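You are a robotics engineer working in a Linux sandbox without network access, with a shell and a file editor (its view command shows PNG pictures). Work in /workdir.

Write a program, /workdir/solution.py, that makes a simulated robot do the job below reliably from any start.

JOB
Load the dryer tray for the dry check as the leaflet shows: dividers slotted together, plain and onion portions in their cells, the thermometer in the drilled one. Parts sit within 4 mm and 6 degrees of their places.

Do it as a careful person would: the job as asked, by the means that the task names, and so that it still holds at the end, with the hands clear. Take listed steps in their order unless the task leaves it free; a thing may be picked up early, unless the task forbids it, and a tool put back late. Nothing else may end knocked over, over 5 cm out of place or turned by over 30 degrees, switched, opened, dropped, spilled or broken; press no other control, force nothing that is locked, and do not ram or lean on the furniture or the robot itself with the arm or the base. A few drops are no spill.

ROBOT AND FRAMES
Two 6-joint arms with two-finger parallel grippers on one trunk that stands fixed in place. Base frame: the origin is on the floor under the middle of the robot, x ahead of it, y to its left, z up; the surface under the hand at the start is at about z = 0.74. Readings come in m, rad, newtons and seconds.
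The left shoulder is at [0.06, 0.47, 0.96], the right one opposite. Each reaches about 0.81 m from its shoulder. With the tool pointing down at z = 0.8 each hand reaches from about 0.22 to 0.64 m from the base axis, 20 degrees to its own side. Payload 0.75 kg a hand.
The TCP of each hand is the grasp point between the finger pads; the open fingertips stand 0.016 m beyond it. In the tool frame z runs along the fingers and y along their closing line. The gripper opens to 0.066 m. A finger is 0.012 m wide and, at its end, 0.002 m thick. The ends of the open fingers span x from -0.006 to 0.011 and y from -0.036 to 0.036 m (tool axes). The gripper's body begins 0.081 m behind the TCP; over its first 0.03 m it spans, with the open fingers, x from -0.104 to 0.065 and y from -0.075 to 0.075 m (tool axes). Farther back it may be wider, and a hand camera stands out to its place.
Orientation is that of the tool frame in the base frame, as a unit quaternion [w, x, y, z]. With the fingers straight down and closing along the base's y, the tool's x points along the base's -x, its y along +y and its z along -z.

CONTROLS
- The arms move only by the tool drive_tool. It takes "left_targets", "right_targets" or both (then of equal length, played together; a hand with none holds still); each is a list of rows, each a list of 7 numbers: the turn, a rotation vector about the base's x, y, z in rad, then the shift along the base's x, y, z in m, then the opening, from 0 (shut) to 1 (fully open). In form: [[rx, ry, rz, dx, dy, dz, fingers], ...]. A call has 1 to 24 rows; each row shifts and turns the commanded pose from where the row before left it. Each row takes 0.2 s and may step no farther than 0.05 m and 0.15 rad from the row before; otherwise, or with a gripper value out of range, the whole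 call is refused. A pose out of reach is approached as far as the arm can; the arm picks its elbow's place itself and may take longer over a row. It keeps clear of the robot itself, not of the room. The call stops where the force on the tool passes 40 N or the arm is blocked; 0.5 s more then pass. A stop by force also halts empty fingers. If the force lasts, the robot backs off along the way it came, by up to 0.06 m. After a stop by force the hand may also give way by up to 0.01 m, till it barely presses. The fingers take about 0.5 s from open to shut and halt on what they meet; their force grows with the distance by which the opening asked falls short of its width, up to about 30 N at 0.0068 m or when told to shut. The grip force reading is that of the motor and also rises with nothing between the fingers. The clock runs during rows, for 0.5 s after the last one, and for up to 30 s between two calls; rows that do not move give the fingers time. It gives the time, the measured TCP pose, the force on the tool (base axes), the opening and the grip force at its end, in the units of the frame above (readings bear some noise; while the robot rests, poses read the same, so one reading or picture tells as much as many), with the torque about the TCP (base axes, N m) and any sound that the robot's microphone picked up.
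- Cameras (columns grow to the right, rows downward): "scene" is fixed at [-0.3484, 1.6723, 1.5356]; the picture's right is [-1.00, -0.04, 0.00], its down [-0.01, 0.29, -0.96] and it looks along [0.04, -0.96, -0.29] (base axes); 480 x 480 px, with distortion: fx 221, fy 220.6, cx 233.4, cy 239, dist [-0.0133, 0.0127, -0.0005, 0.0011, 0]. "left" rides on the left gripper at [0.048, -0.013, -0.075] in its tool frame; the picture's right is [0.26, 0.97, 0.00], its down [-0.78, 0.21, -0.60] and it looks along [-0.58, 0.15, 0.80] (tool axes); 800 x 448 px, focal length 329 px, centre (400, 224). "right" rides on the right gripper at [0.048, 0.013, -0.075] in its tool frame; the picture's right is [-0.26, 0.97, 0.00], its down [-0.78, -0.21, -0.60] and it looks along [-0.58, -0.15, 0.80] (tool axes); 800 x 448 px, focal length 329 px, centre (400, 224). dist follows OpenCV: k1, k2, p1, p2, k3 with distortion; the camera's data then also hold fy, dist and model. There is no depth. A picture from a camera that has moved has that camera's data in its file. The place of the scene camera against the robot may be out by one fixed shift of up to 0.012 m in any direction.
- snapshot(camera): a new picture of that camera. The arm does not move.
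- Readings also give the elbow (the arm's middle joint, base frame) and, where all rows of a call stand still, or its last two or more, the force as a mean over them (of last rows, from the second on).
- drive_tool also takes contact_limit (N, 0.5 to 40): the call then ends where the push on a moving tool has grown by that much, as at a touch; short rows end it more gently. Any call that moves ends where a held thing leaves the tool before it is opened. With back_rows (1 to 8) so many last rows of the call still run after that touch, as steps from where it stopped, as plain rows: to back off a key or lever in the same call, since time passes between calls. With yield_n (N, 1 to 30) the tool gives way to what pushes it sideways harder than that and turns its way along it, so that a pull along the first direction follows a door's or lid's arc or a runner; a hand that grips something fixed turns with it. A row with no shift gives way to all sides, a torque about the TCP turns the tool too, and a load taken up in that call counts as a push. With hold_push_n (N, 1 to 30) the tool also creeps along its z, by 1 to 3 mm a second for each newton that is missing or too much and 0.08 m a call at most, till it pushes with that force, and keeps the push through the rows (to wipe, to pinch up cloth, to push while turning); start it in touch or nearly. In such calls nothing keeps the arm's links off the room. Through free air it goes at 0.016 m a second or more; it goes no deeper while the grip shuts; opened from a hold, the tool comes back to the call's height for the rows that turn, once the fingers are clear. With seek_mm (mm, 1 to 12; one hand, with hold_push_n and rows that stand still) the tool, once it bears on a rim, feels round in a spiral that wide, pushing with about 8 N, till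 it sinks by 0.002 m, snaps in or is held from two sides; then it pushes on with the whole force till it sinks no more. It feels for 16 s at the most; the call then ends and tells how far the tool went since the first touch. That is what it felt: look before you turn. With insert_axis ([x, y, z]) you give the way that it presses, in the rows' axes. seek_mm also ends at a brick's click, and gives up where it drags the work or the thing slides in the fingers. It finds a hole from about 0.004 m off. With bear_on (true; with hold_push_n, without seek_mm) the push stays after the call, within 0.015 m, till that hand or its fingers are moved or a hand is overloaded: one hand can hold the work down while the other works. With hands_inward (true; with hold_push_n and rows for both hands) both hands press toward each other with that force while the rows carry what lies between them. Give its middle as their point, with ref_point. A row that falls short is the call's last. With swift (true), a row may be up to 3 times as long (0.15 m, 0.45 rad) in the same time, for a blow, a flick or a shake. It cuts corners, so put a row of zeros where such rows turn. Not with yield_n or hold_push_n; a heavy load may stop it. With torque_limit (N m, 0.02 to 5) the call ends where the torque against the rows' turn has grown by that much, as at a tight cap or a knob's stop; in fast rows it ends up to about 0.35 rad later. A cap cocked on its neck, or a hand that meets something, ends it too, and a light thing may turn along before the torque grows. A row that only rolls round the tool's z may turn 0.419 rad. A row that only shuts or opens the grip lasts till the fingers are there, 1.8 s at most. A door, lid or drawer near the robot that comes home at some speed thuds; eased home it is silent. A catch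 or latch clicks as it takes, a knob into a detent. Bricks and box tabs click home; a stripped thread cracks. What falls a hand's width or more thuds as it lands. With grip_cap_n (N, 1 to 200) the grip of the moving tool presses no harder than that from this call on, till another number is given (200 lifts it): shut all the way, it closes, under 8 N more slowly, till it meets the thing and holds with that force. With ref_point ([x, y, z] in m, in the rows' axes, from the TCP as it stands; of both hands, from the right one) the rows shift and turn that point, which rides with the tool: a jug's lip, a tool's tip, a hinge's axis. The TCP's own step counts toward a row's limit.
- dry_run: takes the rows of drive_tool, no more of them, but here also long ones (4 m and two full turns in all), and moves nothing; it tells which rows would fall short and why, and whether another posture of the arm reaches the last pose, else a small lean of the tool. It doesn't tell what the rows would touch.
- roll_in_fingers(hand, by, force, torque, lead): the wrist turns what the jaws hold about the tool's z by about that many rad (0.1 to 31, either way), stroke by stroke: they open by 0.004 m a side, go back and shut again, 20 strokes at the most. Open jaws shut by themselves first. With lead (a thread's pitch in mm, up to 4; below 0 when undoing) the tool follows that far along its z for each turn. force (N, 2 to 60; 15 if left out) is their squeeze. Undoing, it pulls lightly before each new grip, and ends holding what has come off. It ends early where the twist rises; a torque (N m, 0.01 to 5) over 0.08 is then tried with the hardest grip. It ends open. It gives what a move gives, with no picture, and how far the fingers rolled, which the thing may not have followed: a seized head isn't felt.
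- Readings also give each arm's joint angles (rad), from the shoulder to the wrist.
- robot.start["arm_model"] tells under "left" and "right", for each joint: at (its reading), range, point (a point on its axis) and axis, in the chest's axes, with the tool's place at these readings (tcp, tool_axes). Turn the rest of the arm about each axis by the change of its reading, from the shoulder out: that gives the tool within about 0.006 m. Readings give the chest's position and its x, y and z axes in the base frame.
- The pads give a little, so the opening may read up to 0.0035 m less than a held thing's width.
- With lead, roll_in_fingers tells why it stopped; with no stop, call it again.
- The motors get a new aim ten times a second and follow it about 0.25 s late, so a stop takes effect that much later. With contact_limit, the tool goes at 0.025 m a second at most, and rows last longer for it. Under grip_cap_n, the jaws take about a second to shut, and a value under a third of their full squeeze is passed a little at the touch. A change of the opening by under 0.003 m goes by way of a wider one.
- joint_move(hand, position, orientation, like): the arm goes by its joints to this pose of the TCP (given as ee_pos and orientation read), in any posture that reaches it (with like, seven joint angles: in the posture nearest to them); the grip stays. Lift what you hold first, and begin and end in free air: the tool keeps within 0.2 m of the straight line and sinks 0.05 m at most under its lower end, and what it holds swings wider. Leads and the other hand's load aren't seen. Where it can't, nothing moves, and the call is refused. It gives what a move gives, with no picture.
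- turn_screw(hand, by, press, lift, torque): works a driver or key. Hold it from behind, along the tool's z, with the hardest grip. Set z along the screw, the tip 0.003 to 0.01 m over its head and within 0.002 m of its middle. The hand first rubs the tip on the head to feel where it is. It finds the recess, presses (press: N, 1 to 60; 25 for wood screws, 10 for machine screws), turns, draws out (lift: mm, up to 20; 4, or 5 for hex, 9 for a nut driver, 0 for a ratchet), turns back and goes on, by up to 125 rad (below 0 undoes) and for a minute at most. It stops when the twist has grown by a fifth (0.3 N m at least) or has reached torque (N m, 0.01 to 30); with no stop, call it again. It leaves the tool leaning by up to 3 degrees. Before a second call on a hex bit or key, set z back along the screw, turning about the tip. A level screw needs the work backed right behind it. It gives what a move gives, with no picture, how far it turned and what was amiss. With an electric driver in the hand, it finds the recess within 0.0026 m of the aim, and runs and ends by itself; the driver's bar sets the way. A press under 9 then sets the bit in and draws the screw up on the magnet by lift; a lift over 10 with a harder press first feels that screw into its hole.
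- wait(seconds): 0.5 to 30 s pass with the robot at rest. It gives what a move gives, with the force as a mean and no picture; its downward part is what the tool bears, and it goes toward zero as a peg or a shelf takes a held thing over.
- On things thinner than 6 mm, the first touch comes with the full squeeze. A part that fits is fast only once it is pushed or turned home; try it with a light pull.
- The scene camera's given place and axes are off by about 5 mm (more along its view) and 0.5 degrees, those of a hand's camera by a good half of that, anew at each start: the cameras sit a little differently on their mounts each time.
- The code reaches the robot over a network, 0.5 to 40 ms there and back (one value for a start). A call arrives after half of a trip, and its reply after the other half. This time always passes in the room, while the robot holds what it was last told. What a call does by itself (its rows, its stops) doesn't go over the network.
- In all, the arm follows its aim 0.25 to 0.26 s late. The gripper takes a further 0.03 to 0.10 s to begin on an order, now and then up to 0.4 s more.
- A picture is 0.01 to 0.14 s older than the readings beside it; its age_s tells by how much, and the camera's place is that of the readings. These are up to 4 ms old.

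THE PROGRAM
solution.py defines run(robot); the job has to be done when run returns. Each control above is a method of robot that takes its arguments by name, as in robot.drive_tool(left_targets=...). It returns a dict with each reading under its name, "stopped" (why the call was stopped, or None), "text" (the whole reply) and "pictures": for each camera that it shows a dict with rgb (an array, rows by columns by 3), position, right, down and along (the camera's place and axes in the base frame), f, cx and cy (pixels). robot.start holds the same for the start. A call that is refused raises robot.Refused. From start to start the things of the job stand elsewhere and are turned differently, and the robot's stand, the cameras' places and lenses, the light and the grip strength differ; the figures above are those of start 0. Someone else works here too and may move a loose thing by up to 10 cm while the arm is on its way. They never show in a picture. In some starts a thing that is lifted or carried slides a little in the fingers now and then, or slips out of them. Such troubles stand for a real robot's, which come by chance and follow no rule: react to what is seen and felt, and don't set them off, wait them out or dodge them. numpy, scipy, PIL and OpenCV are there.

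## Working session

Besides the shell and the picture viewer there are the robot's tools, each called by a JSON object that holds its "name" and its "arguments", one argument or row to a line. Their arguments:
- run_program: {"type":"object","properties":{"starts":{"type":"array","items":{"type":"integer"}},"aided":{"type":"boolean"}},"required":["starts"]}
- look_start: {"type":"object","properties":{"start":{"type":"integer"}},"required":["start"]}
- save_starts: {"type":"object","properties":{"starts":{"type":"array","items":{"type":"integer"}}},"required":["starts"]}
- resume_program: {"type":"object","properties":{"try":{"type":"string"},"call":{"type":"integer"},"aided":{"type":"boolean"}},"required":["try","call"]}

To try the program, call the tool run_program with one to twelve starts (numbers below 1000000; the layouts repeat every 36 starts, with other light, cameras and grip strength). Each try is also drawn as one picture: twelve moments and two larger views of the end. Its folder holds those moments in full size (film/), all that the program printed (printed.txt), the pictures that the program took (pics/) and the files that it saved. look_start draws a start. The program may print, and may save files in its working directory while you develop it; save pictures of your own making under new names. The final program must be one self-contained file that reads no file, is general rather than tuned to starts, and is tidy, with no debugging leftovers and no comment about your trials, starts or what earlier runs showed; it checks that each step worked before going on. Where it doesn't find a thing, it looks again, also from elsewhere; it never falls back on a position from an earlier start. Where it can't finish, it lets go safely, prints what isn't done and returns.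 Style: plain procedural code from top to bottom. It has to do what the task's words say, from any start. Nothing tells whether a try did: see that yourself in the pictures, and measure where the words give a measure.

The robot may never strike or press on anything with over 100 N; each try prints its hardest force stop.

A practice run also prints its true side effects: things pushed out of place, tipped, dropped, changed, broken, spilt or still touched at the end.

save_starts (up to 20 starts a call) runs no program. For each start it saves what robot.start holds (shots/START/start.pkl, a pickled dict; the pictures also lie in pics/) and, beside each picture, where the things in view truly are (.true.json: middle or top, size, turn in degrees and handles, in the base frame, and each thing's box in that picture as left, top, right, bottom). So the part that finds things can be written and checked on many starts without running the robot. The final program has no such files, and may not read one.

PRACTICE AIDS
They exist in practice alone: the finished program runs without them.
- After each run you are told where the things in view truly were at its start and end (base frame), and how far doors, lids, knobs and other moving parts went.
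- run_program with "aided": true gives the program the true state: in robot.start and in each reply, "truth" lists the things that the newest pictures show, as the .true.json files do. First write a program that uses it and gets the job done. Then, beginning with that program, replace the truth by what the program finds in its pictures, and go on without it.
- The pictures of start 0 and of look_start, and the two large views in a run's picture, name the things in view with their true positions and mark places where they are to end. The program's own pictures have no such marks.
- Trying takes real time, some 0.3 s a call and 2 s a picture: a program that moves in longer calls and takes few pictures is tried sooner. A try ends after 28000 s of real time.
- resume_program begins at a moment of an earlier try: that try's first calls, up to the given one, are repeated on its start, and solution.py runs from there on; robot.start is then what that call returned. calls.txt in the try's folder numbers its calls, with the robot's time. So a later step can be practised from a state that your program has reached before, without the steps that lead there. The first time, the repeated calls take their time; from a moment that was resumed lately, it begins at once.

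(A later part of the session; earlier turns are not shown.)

```bash
cd /workdir && cat src/a_base.py src/b_arm.py src/c_things.py
```

```text
"""Load the dryer tray: dividers, portions and thermometer, in the leaflet's order."""
import itertools
from types import SimpleNamespace

import cv2
import numpy as np
from scipy.spatial.transform import Rotation

HANDS = ("left", "right")
UP = np.array([0.0, 0.0, 1.0])


class Trouble(Exception):
    """A step has failed."""


# ------------------------------------------------------------------ geometry

def turn(vector):
    return Rotation.from_rotvec(vector).as_matrix()


def turn_of(matrix):
    return Rotation.from_matrix(matrix).as_rotvec()


def frame(rotation, position):
    pose = np.eye(4)
    pose[:3, :3], pose[:3, 3] = rotation, position
    return pose


def shift(x=0.0, y=0.0, z=0.0):
    return frame(np.eye(3), (x, y, z))


def about(axis, angle):
    """A turn about the x (0), y (1) or z (2) axis, as a pose."""
    pose, i, j = np.eye(4), (axis + 1) % 3, (axis + 2) % 3
    pose[i, i] = pose[j, j] = np.cos(angle)
    pose[j, i], pose[i, j] = np.sin(angle), -np.sin(angle)
    return pose


def flat(x, y, z, yaw):
    return shift(x, y, z) @ about(2, yaw)


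def yaw_of(pose):
    return np.arctan2(pose[1, 0], pose[0, 0])


def inverse(pose):
    return frame(pose[:3, :3].T, -pose[:3, :3].T @ pose[:3, 3])


def place_of(pose, points):
    return np.asarray(points) @ pose[:3, :3].T + pose[:3, 3]


def nudged(pose, step):
    """The pose after a shift and a turn about its own origin, both in outer axes."""
    return frame(turn(step[3:]) @ pose[:3, :3], pose[:3, 3] + step[:3])


def step_between(a, b):
    return np.r_[b[:3, 3] - a[:3, 3], turn_of(b[:3, :3] @ a[:3, :3].T)]


def unit(vector):
    return vector / np.linalg.norm(vector, axis=-1, keepdims=True)


# ------------------------------------------------------------------ the arms

SHOULDER = (0.06, 0.47, 0.96)
ELBOW_OFFSET, UPPER_ARM, FOREARM, HAND_LENGTH = 0.0595, 0.3, 0.3, 0.2
JOINT_LOW = np.array([-2.0, -1.0, 0.5, -2.2, 0.25, -2.95])
JOINT_HIGH = np.array([2.0, 1.21, 2.6, 2.2, 2.1, 2.95])
STIFFNESS = np.array([43.0, 133.0, 227.0, 25.0, 85.0, 14.0])
STRETCHED_ELBOW, FULL_OPENING = 0.92, 0.066


def new_arm(name, start):
    """An arm's state. Offsets, base and mount are refined from its camera's pictures."""
    side = 1 if name == "left" else -1
    arm = SimpleNamespace(name=name, side=side, offsets=np.zeros(6), fingers=1.0,
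                          base=shift(SHOULDER[0], side * SHOULDER[1], SHOULDER[2]),
                          play=np.zeros(6))
    arm.given_base = arm.base.copy()
    read_arm(arm, start)
    picture = start["pictures"][name]
    axes = np.array([picture["right"], picture["down"], picture["along"]]).T
    arm.mount = inverse(tool_pose(arm)) @ frame(turn(turn_of(axes)), picture["position"])
    arm.given_mount = arm.mount.copy()
    arm.focal, arm.centre = picture["f"], np.array([picture["cx"], picture["cy"]]) - 0.5
    return arm


def chain(side, base, q):
    """The tool's pose, and each joint's axis and a point on it."""
    pose, axes, points = base, [], []
    links = (None, None, shift(ELBOW_OFFSET, 0, UPPER_ARM), shift(0, 0, FOREARM), None, None)
    for angle, axis, link in zip(q, (2, 1, 1, 2, 1, 2), links):
        sign = -side if axis == 2 else 1
        pose = (pose if link is None else pose @ link) @ about(axis, sign * angle)
        axes.append(sign * pose[:3, axis])
        points.append(pose[:3, 3])
    return pose @ shift(0, 0, HAND_LENGTH), np.array(axes), np.array(points)


def tool_pose(arm, q=None):
    """Where the tool truly is at these joint readings."""
    return chain(arm.side, arm.base, (arm.q if q is None else q) + arm.offsets)[0]


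def joints_for(arm, poses):
    """The joint readings that put the tool at a pose (or at each of many), or as near as the arm stretches."""
    local = np.moveaxis(inverse(arm.base) @ poses, (-2, -1), (0, 1))
    x, y, z = local[:3, 3] - HAND_LENGTH * local[:3, 2]
    chord, out = np.hypot(ELBOW_OFFSET, UPPER_ARM), np.hypot(x, y)
    crank, heading = np.arctan2(ELBOW_OFFSET, UPPER_ARM), np.arctan2(y, x)
    bend = np.arccos(np.clip((out**2 + z**2 - chord**2 - FOREARM**2) / (2 * chord * FOREARM), -1, 1))
    shoulder = np.arctan2(out, z) - crank - np.arctan2(FOREARM * np.sin(bend), chord + FOREARM * np.cos(bend))
    pitch = shoulder + bend + crank
    ahead = np.cos(heading) * local[0] + np.sin(heading) * local[1]
    across = np.cos(heading) * local[1] - np.sin(heading) * local[0]
    under, along = np.cos(pitch) * ahead - np.sin(pitch) * local[2], np.sin(pitch) * ahead + np.cos(pitch) * local[2]
    return np.stack([-arm.side * heading, shoulder, bend + crank, -arm.side * np.arctan2(across[2], under[2]),
                     np.arccos(np.clip(along[2], -1, 1)), -arm.side * np.arctan2(along[1], -along[0])],
                    axis=-1) - arm.offsets


def joint_margin(arm, poses):
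    """How far the joints stay from their limits at a pose (or at each of many); below zero it is out of reach."""
    q = joints_for(arm, poses)
    return np.minimum(q - JOINT_LOW, JOINT_HIGH - q).min(axis=-1)


def read_arm(arm, reply):
    q = np.delete(reply[arm.name + "_joint angles"], 2)
    pose, axes, points = chain(arm.side, arm.given_base, q)
    levers = np.cross(axes, pose[:3, 3] - points).T
    miss = reply[arm.name + "_ee_pos"] - pose[:3, 3]
    arm.q = q + levers.T @ np.linalg.solve(levers @ levers.T + 0.05 * np.eye(3), miss)
    arm.width = reply[arm.name + "_grip_width"]
    arm.force = np.array(reply[arm.name + "_force"])
    arm.torques = np.r_[np.cross(axes[:3], points[4] - points[:3]) @ arm.force,
                        axes[3:] @ reply[arm.name + "_ft_torque"]]


def half_play(q):
    """Half of the stretch over which friction holds each joint while its command moves."""
    stretch = UPPER_ARM * np.sin(q[1] + 0.2) + FOREARM * np.sin(q[1] + q[2])
    return np.array([0.0028, 0.0085 + 0.023 * stretch, 0.0075, 0.002, 0.0033, 0.0038])


def sag(q):
    """How far the joints rest from their commands, friction apart."""
    return np.array([0, 0.018 + half_play(q)[1], -0.017, 0, 0.002, 0])


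def commands_along(arm, path, relax):
    """Joint commands that make the joints follow the path: each reversal first takes up the play.
    With `relax`, a joint that pauses stops pulling against its friction."""
    play, last = np.clip(arm.play, -1, 1), arm.q
    commands = [last + arm.play * half_play(last) - sag(last)]
    for q in path:
        moving = np.abs(q - last) > 0.0009
        play = np.where(moving, np.sign(q - last), play * (not relax))
        if len(commands) == 1 and len(path) > 1 and np.abs(play - arm.play).max() > 0.5:
            commands.append(last + play * half_play(last) - sag(last))
        last = np.where(moving, q, last)
        commands.append(last + play * half_play(last) - sag(last))
    return commands, play


def by_turns(w, paths):
    """What is left of the paths, in stairs on which a stretched arm moves its shoulder and its elbow by turns."""
    now = np.array([w.arms[hand].q for hand in paths])
    points = np.stack(list(paths.values()), axis=1)
    points, stairs = [now, *points[np.abs(points - now).sum(axis=(1, 2)).argmin():]], []
        if min(a[:, 2].min(), b[:, 2].min()) > STRETCHED_ELBOW:
            stairs.append(b)
            continue
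        steps = np.linspace(a, b, 2 + int(np.abs(b - a)[:, 2].max() / 0.025))
        for low, high in zip(steps, steps[1:]):
            corner = high.copy()
            corner[:, 1:3] = np.minimum(low, high)[:, 1:3]
            stairs += [corner, corner, high, high]
    return dict(zip(paths, np.stack(stairs, axis=1)))


def rows_for(arm, commands, fingers):
    poses = [chain(arm.side, arm.given_base, q)[0] for q in commands]
    steps = [step_between(a, b) for a, b in zip(poses, poses[1:])]
    return [[*map(float, step[3:]), *map(float, step[:3]), float(fingers)] for step in steps]


def split_long(rows):
    """Cut rows that step too far into equal parts, for all hands alike."""
    count = max(map(len, rows.values()))
    rows = {hand: [[0.0] * 6 + r[0][6:]] * (count - len(r)) + r for hand, r in rows.items()}
    result = {hand: [] for hand in rows}
    for i in range(count):
        parts = 1 + int(max(max(np.linalg.norm(r[i][:3]) / 0.149, np.linalg.norm(r[i][3:6]) / 0.049)
                            for r in rows.values()))
        for hand, r in rows.items():
            result[hand] += [[value / parts for value in r[i][:6]] + r[i][6:]] * parts
    return result


def drive(w, rows, **options):
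    """Play rows of any number and read the arms. A call that is stopped is a trouble."""
    for first in range(0, max(map(len, rows.values())), 24):
        reply = w.robot.drive_tool(**{hand + "_targets": r[first:first + 24] for hand, r in rows.items()}, **options)
        for arm in w.arms.values():
            read_arm(arm, reply)
        if reply["stopped"]:
            for arm in (w.arms[hand] for hand in rows):
                arm.play = np.clip(([0, 0.8, 0.2, 0, 0, 0] - arm.torques) / STIFFNESS / half_play(arm.q), -1, 1)
            raise Trouble("a move was stopped: " + reply["stopped"])


def follow(w, paths, rest=1, touching=False, relax=False):
    """Drive the hands along joint paths of equal length; what a touching hand falls short by stays as a push.

    In a stretched arm the friction of shoulder and elbow together can read as a force that stops the call.
    """
    plans = {hand: commands_along(w.arms[hand], path, relax) for hand, path in paths.items()}
    try:
        drive(w, split_long({hand: rows_for(w.arms[hand], commands + commands[-1:] * rest, w.arms[hand].fingers)
                             for hand, (commands, _) in plans.items()}))
    except Trouble as stop:
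        if relax or "force" not in str(stop) or all(w.arms[hand].q[2] > STRETCHED_ELBOW for hand in paths):
            raise
        note(w, "by turns", str(stop)[:60], [w.arms[hand].q[1:3].round(2).tolist() for hand in paths])
        return follow(w, by_turns(w, paths), rest, touching, relax=True)
    for hand, (_, play) in plans.items():
        arm = w.arms[hand]
        short = paths[hand][-1] - arm.q
        blocked = touching & (np.abs(short) > 0.004)
        arm.play = play + blocked * short / half_play(arm.q)


def without_reversal(arm, q):
    """Joints near q that spare the shoulder a small reversal, whose play would spoil a fine move."""
    back = arm.q[1] - q[1]
    if not 0 < back * np.clip(arm.play[1], -1, 1) < 0.012:
        return q
    pose, axes, points = chain(arm.side, arm.base, q + arm.offsets)
    effect = (np.c_[np.cross(axes, pose[:3, 3] - points), axes] * [1, 1, 0.3, 0.1, 0.1, 0.1]).T
    others = np.linalg.lstsq(np.delete(effect, 1, axis=1), -back * effect[:, 1], rcond=None)[0]
    return q + np.insert(others, 1, back)


def line(w, goals, pace=0.03, rest=1, touching=False):
    """Move the tools in straight lines to their goals, by `pace` metres a row."""
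    starts = {hand: tool_pose(w.arms[hand]) for hand in goals}
    steps = {hand: step_between(starts[hand], goal) for hand, goal in goals.items()}
    count = 1 + int(max(max(np.linalg.norm(s[:3]), np.linalg.norm(s[3:]) / 4) for s in steps.values()) / pace)
    paths = {}
    for hand in goals:
        arm = w.arms[hand]
        path = joints_for(arm, np.array([nudged(starts[hand], steps[hand] * (i + 1) / count) for i in range(count)]))
        path = np.clip(np.unwrap([arm.q, *path], axis=0)[1:], JOINT_LOW - 0.1, JOINT_HIGH + [0.1, 0.01, 0.1, 0.1, 0.1, 0.1])
        paths[hand] = [without_reversal(arm, q) for q in path] if pace < 0.015 else path
    follow(w, paths, rest, touching)


def miss_of(w, goals):
    return max((goal[:3, 3] - tool_pose(w.arms[hand])[:3, 3] for hand, goal in goals.items()), key=np.linalg.norm)


def raised(goals, height):
    return {hand: shift(z=height) @ goal for hand, goal in goals.items()}


def settle(w, goals, tolerance=0.0009, touching=False, axes=2):
    """Move to the goals slowly, and again while the tools stand beside them."""
    for _ in range(5):
        line(w, goals, 0.008, touching=touching)
        if np.abs(miss_of(w, goals)[:axes]).max() < tolerance:
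            break


def travel(w, goals, arch=0.04, pace=0.04):
    """Move the tools in arches through free air; the wrists turn as their joints allow."""
    ends = {hand: joints_for(w.arms[hand], goal) for hand, goal in goals.items()}
    starts = {hand: tool_pose(w.arms[hand]) for hand in goals}
    count = 1 + int(max(max(np.linalg.norm(goals[hand][:3, 3] - starts[hand][:3, 3]),
                            np.abs(ends[hand] - w.arms[hand].q).max() / 3) for hand in goals) / pace)
    paths = {hand: [] for hand in goals}
    for (hand, goal), i in itertools.product(goals.items(), range(count)):
        arm, part = w.arms[hand], (i + 1) / count
        q = arm.q + part * (ends[hand] - arm.q)
        pose = tool_pose(arm, q)
        pose[:3, 3] = starts[hand][:3, 3] + part * (goal[:3, 3] - starts[hand][:3, 3])
        pose[2, 3] += min(arch, 0.02 * (i + 1), 0.02 * (count - 1 - i))
        paths[hand].append(joints_for(arm, pose) if joint_margin(arm, pose) > -0.02 else q)
    follow(w, paths, rest=2)


def set_fingers(w, hands, width):
    for hand in hands:
        w.arms[hand].fingers = min(width / FULL_OPENING, 1.0)
    drive(w, {hand: [[0.0] * 6 + [w.arms[hand].fingers]] for hand in hands})


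# ------------------------------------------------------------------ the things

TABLE_TOP, BOARD_TOP, TRAY_FLOOR = 0.740, 0.748, 0.751
PITCH, NOTCH = 0.0984, 0.005
NOTCHES = PITCH * np.array([-1.5, -0.5, 0.5, 1.5])


def block(length, width, height, x=0.0, z=0.0, y=0.0):
    """A box as its lowest and highest corner."""
    half = np.array([length, width, height]) / 2
    return np.array([[x, y, z] - half, [x, y, z] + half])


def divider_blocks(length, foot, notches, notched_side):
    """A strip with a foot at each end and notches of half its height."""
    inner = length / 2 - 0.003
    cuts = [-inner] + [x + side * NOTCH / 2 for x in notches for side in (-1, 1)] + [inner]
    return ([block(2 * inner, 0.003, 0.008, z=-0.004 * notched_side)]
            + [block(b - a, 0.003, 0.008, (a + b) / 2, 0.004 * notched_side) for a, b in zip(cuts[::2], cuts[1::2])]
            + [block(0.003, foot, 0.016, end * (inner + 0.0015)) for end in (-1, 1)])


def kind(size, blocks, colour, ground=None, rounding=0.0, rough=0.0002, spacing=0.008, solids=None):
    """A kind of thing: the rounded blocks that make its outline, its colour, the colour behind its edges,
    their roughness, and the solids that it fills."""
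    return SimpleNamespace(size=np.array(size), blocks=blocks, colour=colour, ground=ground, rounding=rounding,
                           rough=rough, spacing=spacing, solids=np.array(blocks if solids is None else solids))


TRAY_SOLIDS = ([block(0.5, 0.19, 0.003, z=-0.009)] + [block(0.52, 0.006, 0.02, y=y) for y in (-0.0985, 0.0985)]
               + [block(0.006, 0.2, 0.02, x=x) for x in (-0.2565, 0.2565)])
KINDS = {
    "board": kind((0.9, 0.375, 0.008), [block(0.9, 0.375, 0.008)], "green", "grey", rough=0.0005),
    "tray": kind((0.52, 0.204, 0.021), [block(0.5168, 0.2006, 0.0001, z=0.0089)], "grey", "green", 0.0012, 0.0005,
                 solids=TRAY_SOLIDS),
    "long": kind((0.498, 0.04, 0.016), divider_blocks(0.498, 0.04, NOTCHES, 1), "blue", spacing=0.0035),
    "cross": kind((0.183, 0.016, 0.016), divider_blocks(0.183, 0.016, [0.0], -1), "blue", spacing=0.0025),
    "portion": kind((0.09, 0.058, 0.022), [block(0.0803, 0.0484, 0.015, z=0.0005)], "brown", None, 0.0038,
                    0.0008, 0.003, [block(0.088, 0.056, 0.022)]),
    "thermometer": kind((0.03, 0.03, 0.073), [], "steel", solids=[block(0.027, 0.027, 0.009),
                                                                  block(0.003, 0.003, 0.032, z=-0.0205)]),
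    "stand": kind((0.044, 0.044, 0.026), [], "dark", solids=[block(0.04, 0.04, 0.006, z=-0.01), block(0.019, 0.019, 0.026)]),
    "fingers": kind((0, 0, 0), [], "dark", rough=0.00005),
}
FINGER_EDGES = np.array([[[0.00884, -0.00069, 0.016], [0.01634, 0.01418, -0.02]],
                         [[0.00233, -0.00215, 0.016], [-0.01402, 0.00236, -0.03]]])
FINGER_HULLS = [[(0.0068, 0, 0.017), (0.0068, 0.002, 0.017), (-0.005, 0, 0.017), (0.021, 0.021, -0.038),
                 (0.018, 0, -0.038), (-0.02, 0.001, -0.06), (-0.02, 0.026, -0.06)],
                [(x, y, z) for x, z in ((0.015, -0.035), (0.027, -0.047), (0.03, -0.06), (0, -0.07))
                 for y in (0.001, 0.023)]]
CORNERS = np.array(list(itertools.product((-0.5, 0.5), repeat=3)))


def new_thing(name, pose, hand=None):
    """A thing's pose is in the base frame or, while a hand holds it, in that hand's tool frame."""
    return SimpleNamespace(name=name, sort=name, kind=KINDS[name], pose=pose, hand=hand, in_tray=False,
                           shown=0, seen=0.0, ends_seen=0.0, sighting=0.0, handled=0, inspected=True, tolerance=0.003)


def the(w, sort):
    return next((thing for thing in w.things if thing.sort == sort), None)


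def surroundings(w):
    """The bin and the leaflet that stand behind the board, as boxes with their poses."""
    board = flat(*w.board.pose[:2, 3], TABLE_TOP, yaw_of(w.board.pose) % np.pi - np.pi / 2)
    return [(board, block(0.3, 0.37, 0.16, x=0.38, y=0.07)), (board, block(0.24, 0.43, 0.16, x=0.38, y=0.07)),
            (board, block(0.24, 0.36, 0.28, x=0.38, y=0.07)),
            (board @ shift(0.205, -0.38) @ about(1, np.pi / 6), block(0.2, 0.47, 0.4, x=0.1, z=0.12))]


def move_to(w, thing, pose):
    """Note a thing's new pose; the tray takes its contents along."""
    if thing.name == "tray":
        for other in w.things:
            if other.in_tray:
                other.pose = pose @ inverse(thing.pose) @ other.pose
    thing.pose = pose


def where(w, thing):
    return thing.pose if thing.hand is None else tool_pose(w.arms[thing.hand]) @ thing.pose


def over_tray(w, x, y):
    return (np.abs(place_of(inverse(w.tray.pose), (x, y, 0))[:2]) < w.tray.kind.size[:2] / 2).all()


def resting(w, name, x, y, yaw):
    """The pose of a thing that lies in the tray, on the board, on the table or aslant across the board's edge."""
    size, board = KINDS[name].size, w.board.pose
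    if over_tray(w, x, y):
        return flat(x, y, TRAY_FLOOR + size[2] / 2, yaw)
    beyond = np.abs(place_of(inverse(board), (x, y, 0))[:2]) - w.board.kind.size[:2] / 2
    axis = int(beyond.argmax())
    outward = board[:3, axis] * np.sign(board[:2, axis] @ ((x, y) - board[:2, 3]))
    extent = np.abs(outward @ about(2, yaw)[:3, :2]) @ size[:2] / 2
    if beyond[axis] <= 0:
        return flat(x, y, BOARD_TOP + size[2] / 2, yaw)
    if beyond[axis] >= extent:
        return flat(x, y, TABLE_TOP + size[2] / 2, yaw)
    slope = (BOARD_TOP - TABLE_TOP) / (beyond[axis] + extent)
    return nudged(flat(x, y, TABLE_TOP + slope * extent + size[2] / 2, yaw),
                  np.r_[0, 0, 0, np.cross(UP, outward) * min(slope, 0.25)])
```

```bash
cd /workdir && cat src/d_see.py src/e_find.py
```

```text
# ------------------------------------------------------------------ pictures

def ramp(value, zero, one):
    return np.clip((value - zero) / (one - zero), 0, 1)


def white_balance(pictures):
    """Gains that give the green board its known colour."""
    pixels = np.vstack([rgb[::4, ::4].reshape(-1, 3) for rgb in pictures]) + 4.0
    tints = np.log(pixels[:, [0, 2]] / pixels[:, [1]])
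    centre = np.array([-0.38, -0.16])
    for radius in (0.2, 0.15, 0.1, 0.1):
        board = (np.linalg.norm(tints - centre, axis=1) < radius) & (pixels[:, 1] > 50)
        centre = np.median(tints[board], axis=0)
    red, blue = np.exp([-0.36, -0.12] - centre)
    return np.float32([red, 1, blue]) * np.float32(104 / np.median(pixels[board, 1]))


def colour_maps(rgb, gains):
    """How surely each pixel has each of the colours that matter here, from 0 to 255."""
    smooth = (cv2.GaussianBlur(np.float32(rgb), (0, 0), 0.7) + 4) * gains
    red, blue = np.log(smooth[..., 0] / smooth[..., 1]), np.log(smooth[..., 2] / smooth[..., 1])
    bright, plain = smooth.max(axis=2), ramp(np.hypot(red, blue), 0.22, 0.12)
    maps = {"blue": ramp(blue, 0.14, 0.32) * ramp(red, -0.05, -0.25),
            "green": ramp(red, -0.1, -0.24) * ramp(blue, 0.04, -0.04) * ramp(red, -0.85, -0.65) * ramp(bright, 18, 28),
            "brown": ramp(red, 0.0, 0.1) * ramp(red - blue, 0.22, 0.38),
            "grey": plain * ramp(bright, 55, 75),
            "dark": ramp(bright, 68, 52)}
    return {name: np.uint8(255 * value) for name, value in maps.items()}


def pixels_of(arm, camera, points):
    """Where points of the base frame lie in the picture, and their depths."""
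    local = place_of(inverse(camera), points)
    return arm.centre + arm.focal * local[:, :2] / np.maximum(local[:, 2:], 1e-3), local[:, 2]


def sample(image, pixels):
    grid = np.float32(pixels.reshape(len(pixels), -1, 2))
    values = cv2.remap(image, grid, None, cv2.INTER_LINEAR)
    return np.float32(values).reshape(pixels.shape[:-1] + image.shape[2:])


SURVEYING = np.array([0.0005] * 3 + [0.0018] * 3)
WORKING = np.array([0.0005, 0.0005, 0.0012, 0.004, 0.004, 0.002])
WATCHING = np.array([0.0025] * 3 + [0.007] * 3)


def look(w, hand, doubt=WORKING):
    """Take a picture with a hand's camera, and note how the arms stood and how doubtful its pose is."""
    rgb = np.ascontiguousarray(w.robot.snapshot(camera=hand)["pictures"][hand]["rgb"])
    return SimpleNamespace(arm=w.arms[hand], rgb=rgb, colours=None, doubt=doubt, slack=np.zeros(6),
                           stances=[(arm, arm.q, arm.width) for arm in w.arms.values()], width=w.arms[hand].width)


def colours_of(view):
    if view.colours is None:
        view.colours = colour_maps(view.rgb, view.arm.gains)
    return view.colours


def joints_in(view, arm):
    return next(q for other, q, _ in view.stances if other is arm)


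def tool_in(view, arm):
    return nudged(tool_pose(arm, joints_in(view, arm)), view.slack * (arm is view.arm))


def camera_in(view):
    return tool_in(view, view.arm) @ view.arm.mount


def pose_in(w, view, thing):
    return thing.pose if thing.hand is None else tool_in(view, w.arms[thing.hand]) @ thing.pose


def clear_of_fingers(view):
    """A mask of the pixels that the fingers of both hands leave free."""
    mask, camera = np.full(view.rgb.shape[:2], 255, np.uint8), camera_in(view)
    for (arm, _, width), hull, side in itertools.product(view.stances, FINGER_HULLS, (-1, 1)):
        points = place_of(tool_in(view, arm), (np.array(hull) + (0, width / 2, 0)) * (1, side, 1))
        pixels, depths = pixels_of(view.arm, camera, points)
        if arm is view.arm or depths.min() > 0.02:
            cv2.fillConvexPoly(mask, cv2.convexHull(np.int32(np.clip(pixels, -3000, 3000))), 0)
    return cv2.erode(mask, np.ones((9, 9), np.uint8), borderType=cv2.BORDER_CONSTANT, borderValue=0)


# ------------------------------------------------------------------ fitting outlines to pictures

def block_outline(corners, eye, spacing):
    """Points on a box's outline as seen from the eye, each with its outward and its lengthwise direction."""
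    rows, facing = [np.zeros((0, 9))], np.array([eye < corners[0], eye > corners[1]])
    for along, a, b in itertools.product(range(3), (0, 1), (0, 1)):
        i, j = (along + 1) % 3, (along + 2) % 3
        if facing[a, i] != facing[b, j]:
            count = max(1, int((corners[1, along] - corners[0, along]) / spacing))
            edge = np.zeros((count, 9))
            edge[:, along] = np.linspace(*corners[:, along], 2 * count + 1)[1::2]
            edge[:, [i, j, 3 + i, 3 + j, 6 + along]] = corners[a, i], corners[b, j], 2 * a - 1, 2 * b - 1, 1
            rows.append(edge)
    return np.vstack(rows)


def finger_outline(width):
    rows = []
    for side, (edge, front) in itertools.product((-1, 1), zip(FINGER_EDGES, (1, -1))):
        tip, root = (edge + (0, width / 2, 0)) * (1, side, 1)
        rows += [np.r_[tip + part * (root - tip), front, 0, 0, unit(root - tip)] for part in np.linspace(0.2, 1, 25)]
    return np.array(rows)


def hidden_by(thing, pose, eye, points, alike):
    """Which sight lines meet the thing before the points or, if it is coloured alike, anywhere."""
    start = place_of(inverse(pose), eye)
    rays = place_of(inverse(pose), points) - start
    cuts = (thing.kind.solids[:, :, None] - start) / np.where(np.abs(rays) < 1e-9, 1e-9, rays)
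    enter, leave = cuts.min(axis=1).max(axis=2), cuts.max(axis=1).min(axis=2)
    return ((enter < leave) & (leave > 0) & ((enter < 1) | alike)).any(axis=0)


def find_edges(view, inside, outside, pixels, normals, reach):
    """Search across the expected outline for the change of colour. Returns its offsets and how clear it is."""
    steps = np.arange(-reach - 4, reach + 5)
    across = pixels[:, None] + steps[:, None] * normals[:, None]
    within, without = sample(inside, across), sample(outside, across)
    at = np.arange(4, len(steps) - 4)
    clarity = np.minimum((within[:, at - 1] + within[:, at - 2]) / 2,
                         (without[:, at + 2] + without[:, at + 3] + without[:, at + 4]) / 3) / 255
    clarity *= 1 - 0.4 * (steps[at] / reach) ** 2
    offsets = np.float64(steps[at][clarity.argmax(axis=1)])
    for _ in range(2):
        profile = sample(view.rgb, pixels[:, None] + (offsets[:, None] + np.linspace(-2.5, 2.5, 11))[..., None]
                         * normals[:, None])
        ground = profile[:, -2:].mean(axis=1, keepdims=True)
        contrast = profile[:, :2].mean(axis=1, keepdims=True) - ground
        share = ((profile - ground) * contrast).sum(axis=2) / ((contrast**2).sum(axis=2) + 1e-6)
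        offsets += (np.clip(share, 0, 1).sum(axis=1) - 5.5) / 2
    return offsets, clarity.max(axis=1)


def measure(w, view, thing, free_pixels, doubt):
    """Compare a thing's expected outline with a picture, searching as far as `doubt` metres from it."""
    arm, camera, pose, shape = view.arm, camera_in(view), pose_in(w, view, thing), thing.kind
    eye = camera[:3, 3]
    if thing.name == "fingers":
        outline = finger_outline(view.width)
    else:
        outline = np.vstack([block_outline(b, place_of(inverse(pose), eye), shape.spacing) for b in shape.blocks])
    points, ends = place_of(pose, outline[:, :3]), np.abs(outline[:, 0]) > shape.size[0] / 2 - 0.006
    planes = unit(np.cross(points - eye, outline[:, 6:] @ pose[:3, :3].T))
    planes *= np.sign((planes * (outline[:, 3:6] @ pose[:3, :3].T)).sum(axis=1))[:, None]
    points += shape.rounding * planes
    pixels, depths = pixels_of(arm, camera, points)
    keep = (depths > 0.03) & (depths < 0.6) & (np.abs(pixels - arm.centre) < arm.centre - 5).all(axis=1)
    if thing.name != "fingers" and keep.any():
        keep[keep] = sample(free_pixels, pixels[keep]) > 250
        apart = np.unique(np.round(np.c_[pixels / 4, planes]), axis=0, return_index=True)[1]
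        keep &= np.isin(np.arange(len(keep)), apart)
        beside = points + planes * 3 * depths[:, None] / arm.focal
        for other in w.things:
            if keep.any() and other.name != "board" and not (other is thing and thing.name == "portion"):
                keep[keep] = ~hidden_by(other, pose_in(w, view, other), eye, beside[keep],
                                        other.kind.colour == shape.colour != "grey")
    if keep.sum() < 3:
        return None
    points, pixels, depths, planes = points[keep], pixels[keep], depths[keep], planes[keep]
    slant = planes @ camera[:3, :2]
    scale = depths * np.linalg.norm(slant, axis=1) / arm.focal
    colours = colours_of(view)
    outside = colours[shape.ground] if shape.ground else 255 - colours[shape.colour]
    reach = int(np.clip(doubt / np.median(scale), 3, 45))
    offsets, clarity = find_edges(view, colours[shape.colour], outside, pixels, unit(slant), reach)
    return SimpleNamespace(view=view, thing=thing, clear=clarity > 0.4, gaps=offsets * scale,
                           slopes=np.c_[planes, np.cross(points, planes)], ends=ends[keep],
                           noise=np.hypot(np.hypot(0.4 * scale, shape.rough), (reach - 3) * scale / 5),
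                           pixels=pixels, normals=unit(slant), scale=scale)  # dev


def twists(pose, axes=None):
    """Shifts and turns about a pose's origin, along the given axes, as twists about the base's origin."""
    axes = np.eye(3) if axes is None else axes
    return np.block([[axes, np.cross(pose[:3, 3], axes.T).T], [np.zeros((3, 3)), axes]])


def arm_twists(view, arm):
    """How the tool moves with the arm's joint offsets and with its base."""
    _, axes, points = chain(arm.side, arm.base, joints_in(view, arm) + arm.offsets)
    return np.hstack([np.c_[np.cross(points, axes), axes].T, twists(arm.base)])


ARM_DOUBT = np.r_[0.02, 0.02, 0.02, 0.05, 0.02, 0.03, [0.003] * 3, [0.012] * 3, [0.0025] * 3, [0.003] * 3]


def gap_slopes(w, found, columns, size):
    """How a measured outline moves against its camera with each unknown."""
    view, thing, result = found.view, found.thing, np.zeros((6, size))
    for hand, sign in ((view.arm.name, -1), (thing.hand, 1)):
        if hand == view.arm.name:
            result[:, columns[id(view)]] += sign * twists(tool_in(view, view.arm))
        if hand in columns:
            result[:, columns[hand][:12]] += sign * arm_twists(view, w.arms[hand])
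    if view.arm.name in columns:
        result[:, columns[view.arm.name][12:]] -= twists(camera_in(view), tool_in(view, view.arm)[:3, :3])
    if thing.in_tray and id(w.tray) in columns:
        result[:, columns[id(w.tray)]] += twists(w.tray.pose)
    if id(thing) in columns:
        axes = None if thing.hand is None else tool_in(view, w.arms[thing.hand])[:3, :3]
        result[:, columns[id(thing)]] += twists(pose_in(w, view, thing), axes)
    return result


def fit(w, views, loose, fixed=(), doubts=(0.008, 0.005, 0.003, 0.001, 0.001), calibrate=False, unseen=None):
    """Move the loose things, given as (thing, doubt of its pose), till their outlines match the pictures.

    Each picture's camera pose gives a little, held by the fixed things; with `calibrate`, so do the arms'
    offsets, bases and camera mounts. Each thing's `shown` becomes the number of its outline's points in view,
    `seen` the share of them that match, and `ends_seen` the share that is found at its ends.
    """
    things = [thing for thing, _ in loose if thing is not unseen] + [thing for thing in fixed if thing.name != "thermometer"]
    arms = list(w.arms.values()) if calibrate else []
    priors = ([(id(thing), doubt) for thing, doubt in loose] + [(arm.name, ARM_DOUBT) for arm in arms]
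              + [(id(view), view.doubt) for view in views])
    ends = np.cumsum([len(doubt) for _, doubt in priors])
    columns = {key: np.arange(end - len(doubt), end) for (key, doubt), end in zip(priors, ends)}
    stiffness = 1 / np.concatenate([doubt for _, doubt in priors]) ** 2
    strain = np.concatenate([np.zeros(6 * len(loose))]
                            + [np.r_[arm.offsets, step_between(arm.given_base, arm.base),
                                     step_between(arm.given_mount, arm.mount)] for arm in arms]
                            + [view.slack for view in views])
    for doubt in doubts:
        masks = [clear_of_fingers(view) for view in views]
        measured = [measure(w, view, thing, mask, doubt) for view, mask in zip(views, masks) for thing in things
                    if thing.name != "fingers" or thing.hand == view.arm.name]
        measured = [found for found in measured if found is not None]
        slopes = [gap_slopes(w, found, columns, ends[-1]) for found in measured]
        change = np.zeros(ends[-1])
        for _ in range(4):
            information, pull = np.diag(stiffness), -stiffness * strain
            for found, slope in zip(measured, slopes):
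                misses = (found.gaps - found.slopes @ (slope @ change)) / found.noise
                weights = found.clear / (1 + (misses / 2) ** 2) ** 2 / found.noise**2 / max(3, found.clear.sum() / 12)
                information += slope.T @ ((found.slopes.T * weights) @ found.slopes) @ slope
                pull += slope.T @ (found.slopes.T @ (weights * found.gaps))
            change = np.linalg.solve(information, pull)
        strain += change
        for thing, _ in loose:
            move_to(w, thing, nudged(thing.pose, change[columns[id(thing)]]))
        for arm in arms:
            offsets, base, mount = change[columns[arm.name]].reshape(3, 6)
            arm.offsets, arm.base, arm.mount = arm.offsets + offsets, nudged(arm.base, base), nudged(arm.mount, mount)
        for view in views:
            view.slack = view.slack + change[columns[id(view)]]
    for thing in things:
        own = [(found.clear, np.abs(found.gaps) < 2.5 * found.noise, found.ends)
               for found in measured if found.thing is thing]
        clear, near, ends = np.hstack([np.zeros((3, 0), bool), *own])
        thing.shown, thing.seen = len(clear), (clear & near).sum() / (5 + len(clear))
        thing.ends_seen = (2 + (clear & ends).sum()) / (3 + ends.sum())
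    w.measured = measured  # dev


# ------------------------------------------------------------------ finding things

COUNTS = {"long": 1, "cross": 4, "portion": 10}
CELL = 0.002
WORK_AREA = np.array([[0.2, -0.72], [0.9, 0.72]])
LYING = np.array([0.02, 0.02, 1e-4, 1e-4, 1e-4, 0.2])
ASLANT = np.array([0.02, 0.02, 0.002, 0.05, 0.05, 0.2])


def plan_view(views, maps, masks, height):
    """Maps made from the pictures, laid on a level plane and blended; rows run along y. Unseen cells are NaN."""
    xs, ys = np.meshgrid(*[np.arange(low, high, CELL) for low, high in WORK_AREA.T])
    points = np.c_[xs.ravel(), ys.ravel(), np.full(xs.size, height)]
    total, weights = np.zeros(xs.shape), np.zeros(xs.shape)
    for view, values, mask in zip(views, maps, masks):
        camera = camera_in(view)
        pixels, depths = pixels_of(view.arm, camera, points)
        pixels = np.where(depths[:, None] > 0.03, pixels, -9).reshape(*xs.shape, 2)
        ranges = np.linalg.norm(points - camera[:3, 3], axis=1).reshape(xs.shape)
        weight = (sample(mask, pixels) > 250) * (camera[2, 3] - height) ** 2 / ranges**3
        total += weight * sample(values, pixels) / 255
        weights += weight
    return np.float32(np.where(weights > 0.15, total / np.maximum(weights, 1e-9), np.nan))


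def colour_plan(views, colour, height):
    return plan_view(views, [colours_of(view)[colour] for view in views], map(clear_of_fingers, views), height)


def best_rectangle(plan, size, rim, yaws):
    """The rectangle that is fullest of the colour while its rim is emptiest: score, x, y and yaw."""
    side, best = int(np.hypot(*plan.shape)), (-1.0, 0.0, 0.0, 0.0)
    inner = np.maximum(np.round(np.array(size) / CELL / 2).astype(int) * 2 - 1, 1)
    outer = inner + 2 * round(rim / CELL)
    filled, middle = np.nan_to_num(plan, nan=0.3), np.array(plan.shape[::-1]) / 2
    for yaw in yaws:
        axes = about(2, yaw)[:2, :2]
        warp = np.c_[axes, middle - axes @ (side / 2, side / 2)]
        turned = cv2.warpAffine(filled, warp, (side, side), flags=cv2.INTER_LINEAR | cv2.WARP_INVERSE_MAP)
        core, whole = (cv2.boxFilter(turned, -1, tuple(map(int, box)), normalize=False) for box in (inner, outer))
        _, score, _, spot = cv2.minMaxLoc(core / float(inner.prod()) - (whole - core) / float(outer.prod() - inner.prod()))
        if score > best[0]:
            best = (score, *(WORK_AREA[0] + CELL * (warp @ (*spot, 1))), yaw)
    return best


def outline_cells(pose, size):
    return np.int32((place_of(pose, CORNERS[[0, 2, 6, 4]] * size)[:, :2] - WORK_AREA[0]) / CELL + 0.5)


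def area_of(plan, pose, size):
    return cv2.fillConvexPoly(np.zeros_like(plan), outline_cells(pose, size), 1)


def find_all(w, views, name, count):
    """Find up to `count` things of a kind that are not yet known."""
    shape = KINDS[name]
    plan = colour_plan(views, shape.colour, BOARD_TOP + shape.size[2] - 0.004)
    for pose, (low, high) in surroundings(w)[:1]:
        cv2.fillConvexPoly(plan, outline_cells(pose @ shift(*(low + high) / 2), high - low), 0)
    size = shape.size[:2] if name == "portion" else (shape.size[0], 0.005)
    yaws = np.radians(np.arange(0, 180, {"long": 1, "cross": 2, "portion": 5}[name]))
    found, known = [], [thing for thing in w.things if thing.kind.colour == shape.colour and thing.hand is None]
    while len(found) < count:
        for thing in known + found:
            cv2.fillConvexPoly(plan, outline_cells(thing.pose, thing.kind.size + 0.008), 0)
        score, x, y, yaw = best_rectangle(plan, size, 0.014, yaws)
        if score < 0.35:
            break
        reach = 12 if shape.colour == "blue" else 0
        poses = [flat(x, y, 0, yaw) @ shift(CELL * along) for along in range(-reach, reach + 1)]
        pose = max(poses, key=lambda pose: np.nansum(plan * area_of(plan, pose, shape.size + 0.002)))
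        found.append(new_thing(name, resting(w, name, *pose[:2, 3], yaw)))
    return found


def find_board(views):
    green = cv2.morphologyEx(np.uint8(colour_plan(views, "green", BOARD_TOP) > 0.5), cv2.MORPH_OPEN, np.ones((7, 7)))
    _, labels, stats, _ = cv2.connectedComponentsWithStats(green)
    large = np.flatnonzero(stats[:, cv2.CC_STAT_AREA] > 0.01 / CELL**2)
    cells = np.argwhere(np.isin(labels, large[large > 0]))
    if not len(cells):
        raise Trouble("the board is not in view")
    middle, (length, width), angle = cv2.minAreaRect(np.float32(cells[:, ::-1]))
    yaw = np.radians(angle + 90 * (width > length))
    return new_thing("board", flat(*(WORK_AREA[0] + CELL * np.array(middle)), BOARD_TOP - 0.004, yaw))


def find_tray(w, views):
    plan = sum(colour_plan(views, colour, BOARD_TOP + 0.015) for colour in ("grey", "brown"))
    plan *= area_of(plan, w.board.pose, w.board.kind.size)
    score, x, y, yaw = best_rectangle(plan, KINDS["tray"].size[:2], 0.02, np.radians(np.arange(60, 121, 2)))
    if score < 0.4:
        raise Trouble("the tray is not in view")
    return new_thing("tray", flat(x, y, BOARD_TOP + 0.0105, yaw - np.pi))


def find_stand(w, views):
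    plan = colour_plan(views, "dark", BOARD_TOP + 0.008)
    plan *= area_of(plan, w.board.pose, w.board.kind.size)
    for thing in w.things[1:]:
        cv2.fillConvexPoly(plan, outline_cells(thing.pose, thing.kind.size + 0.008), 0)
    score, x, y, _ = best_rectangle(plan, (0.04, 0.04), 0.01, [0.0])
    return [new_thing("stand", shift(x, y, BOARD_TOP + 0.013))] if score > 0.3 else []


def calibrate(w, views):
    """Find the board, the tray and the dividers, and calibrate both arms against them."""
    for arm in w.arms.values():
        arm.offsets, arm.base, arm.mount = np.zeros(6), arm.given_base, arm.given_mount
        arm.gains = white_balance([view.rgb for view in views if view.arm is arm])
    w.things, fingers = [], [new_thing("fingers", np.eye(4), hand) for hand in HANDS]
    fit(w, views, [], fingers, (0.005, 0.003, 0.001), calibrate=True)
    w.board = find_board(views)
    w.things = [w.board]
    fit(w, views, [(w.board, LYING)], fingers, (0.04, 0.03, 0.02, 0.01, 0.005), calibrate=True)
    w.tray = find_tray(w, views)
    w.things.append(w.tray)
    fit(w, views, [(thing, LYING) for thing in w.things], fingers, (0.015, 0.008, 0.004), calibrate=True)
    for name, count in COUNTS.items():
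        w.things += find_all(w, views, name, count)
    for doubts in ((0.006, 0.004), (0.003, 0.002), (0.001,)):
        fit(w, views, [(thing, LYING) for thing in w.things], fingers, doubts, calibrate=True)
        for thing in w.things[2:]:
            thing.pose = resting(w, thing.name, *thing.pose[:2, 3], yaw_of(thing.pose))
    w.things[2:] = filter(borne_out, w.things[2:])
    w.things += find_stand(w, views)
```

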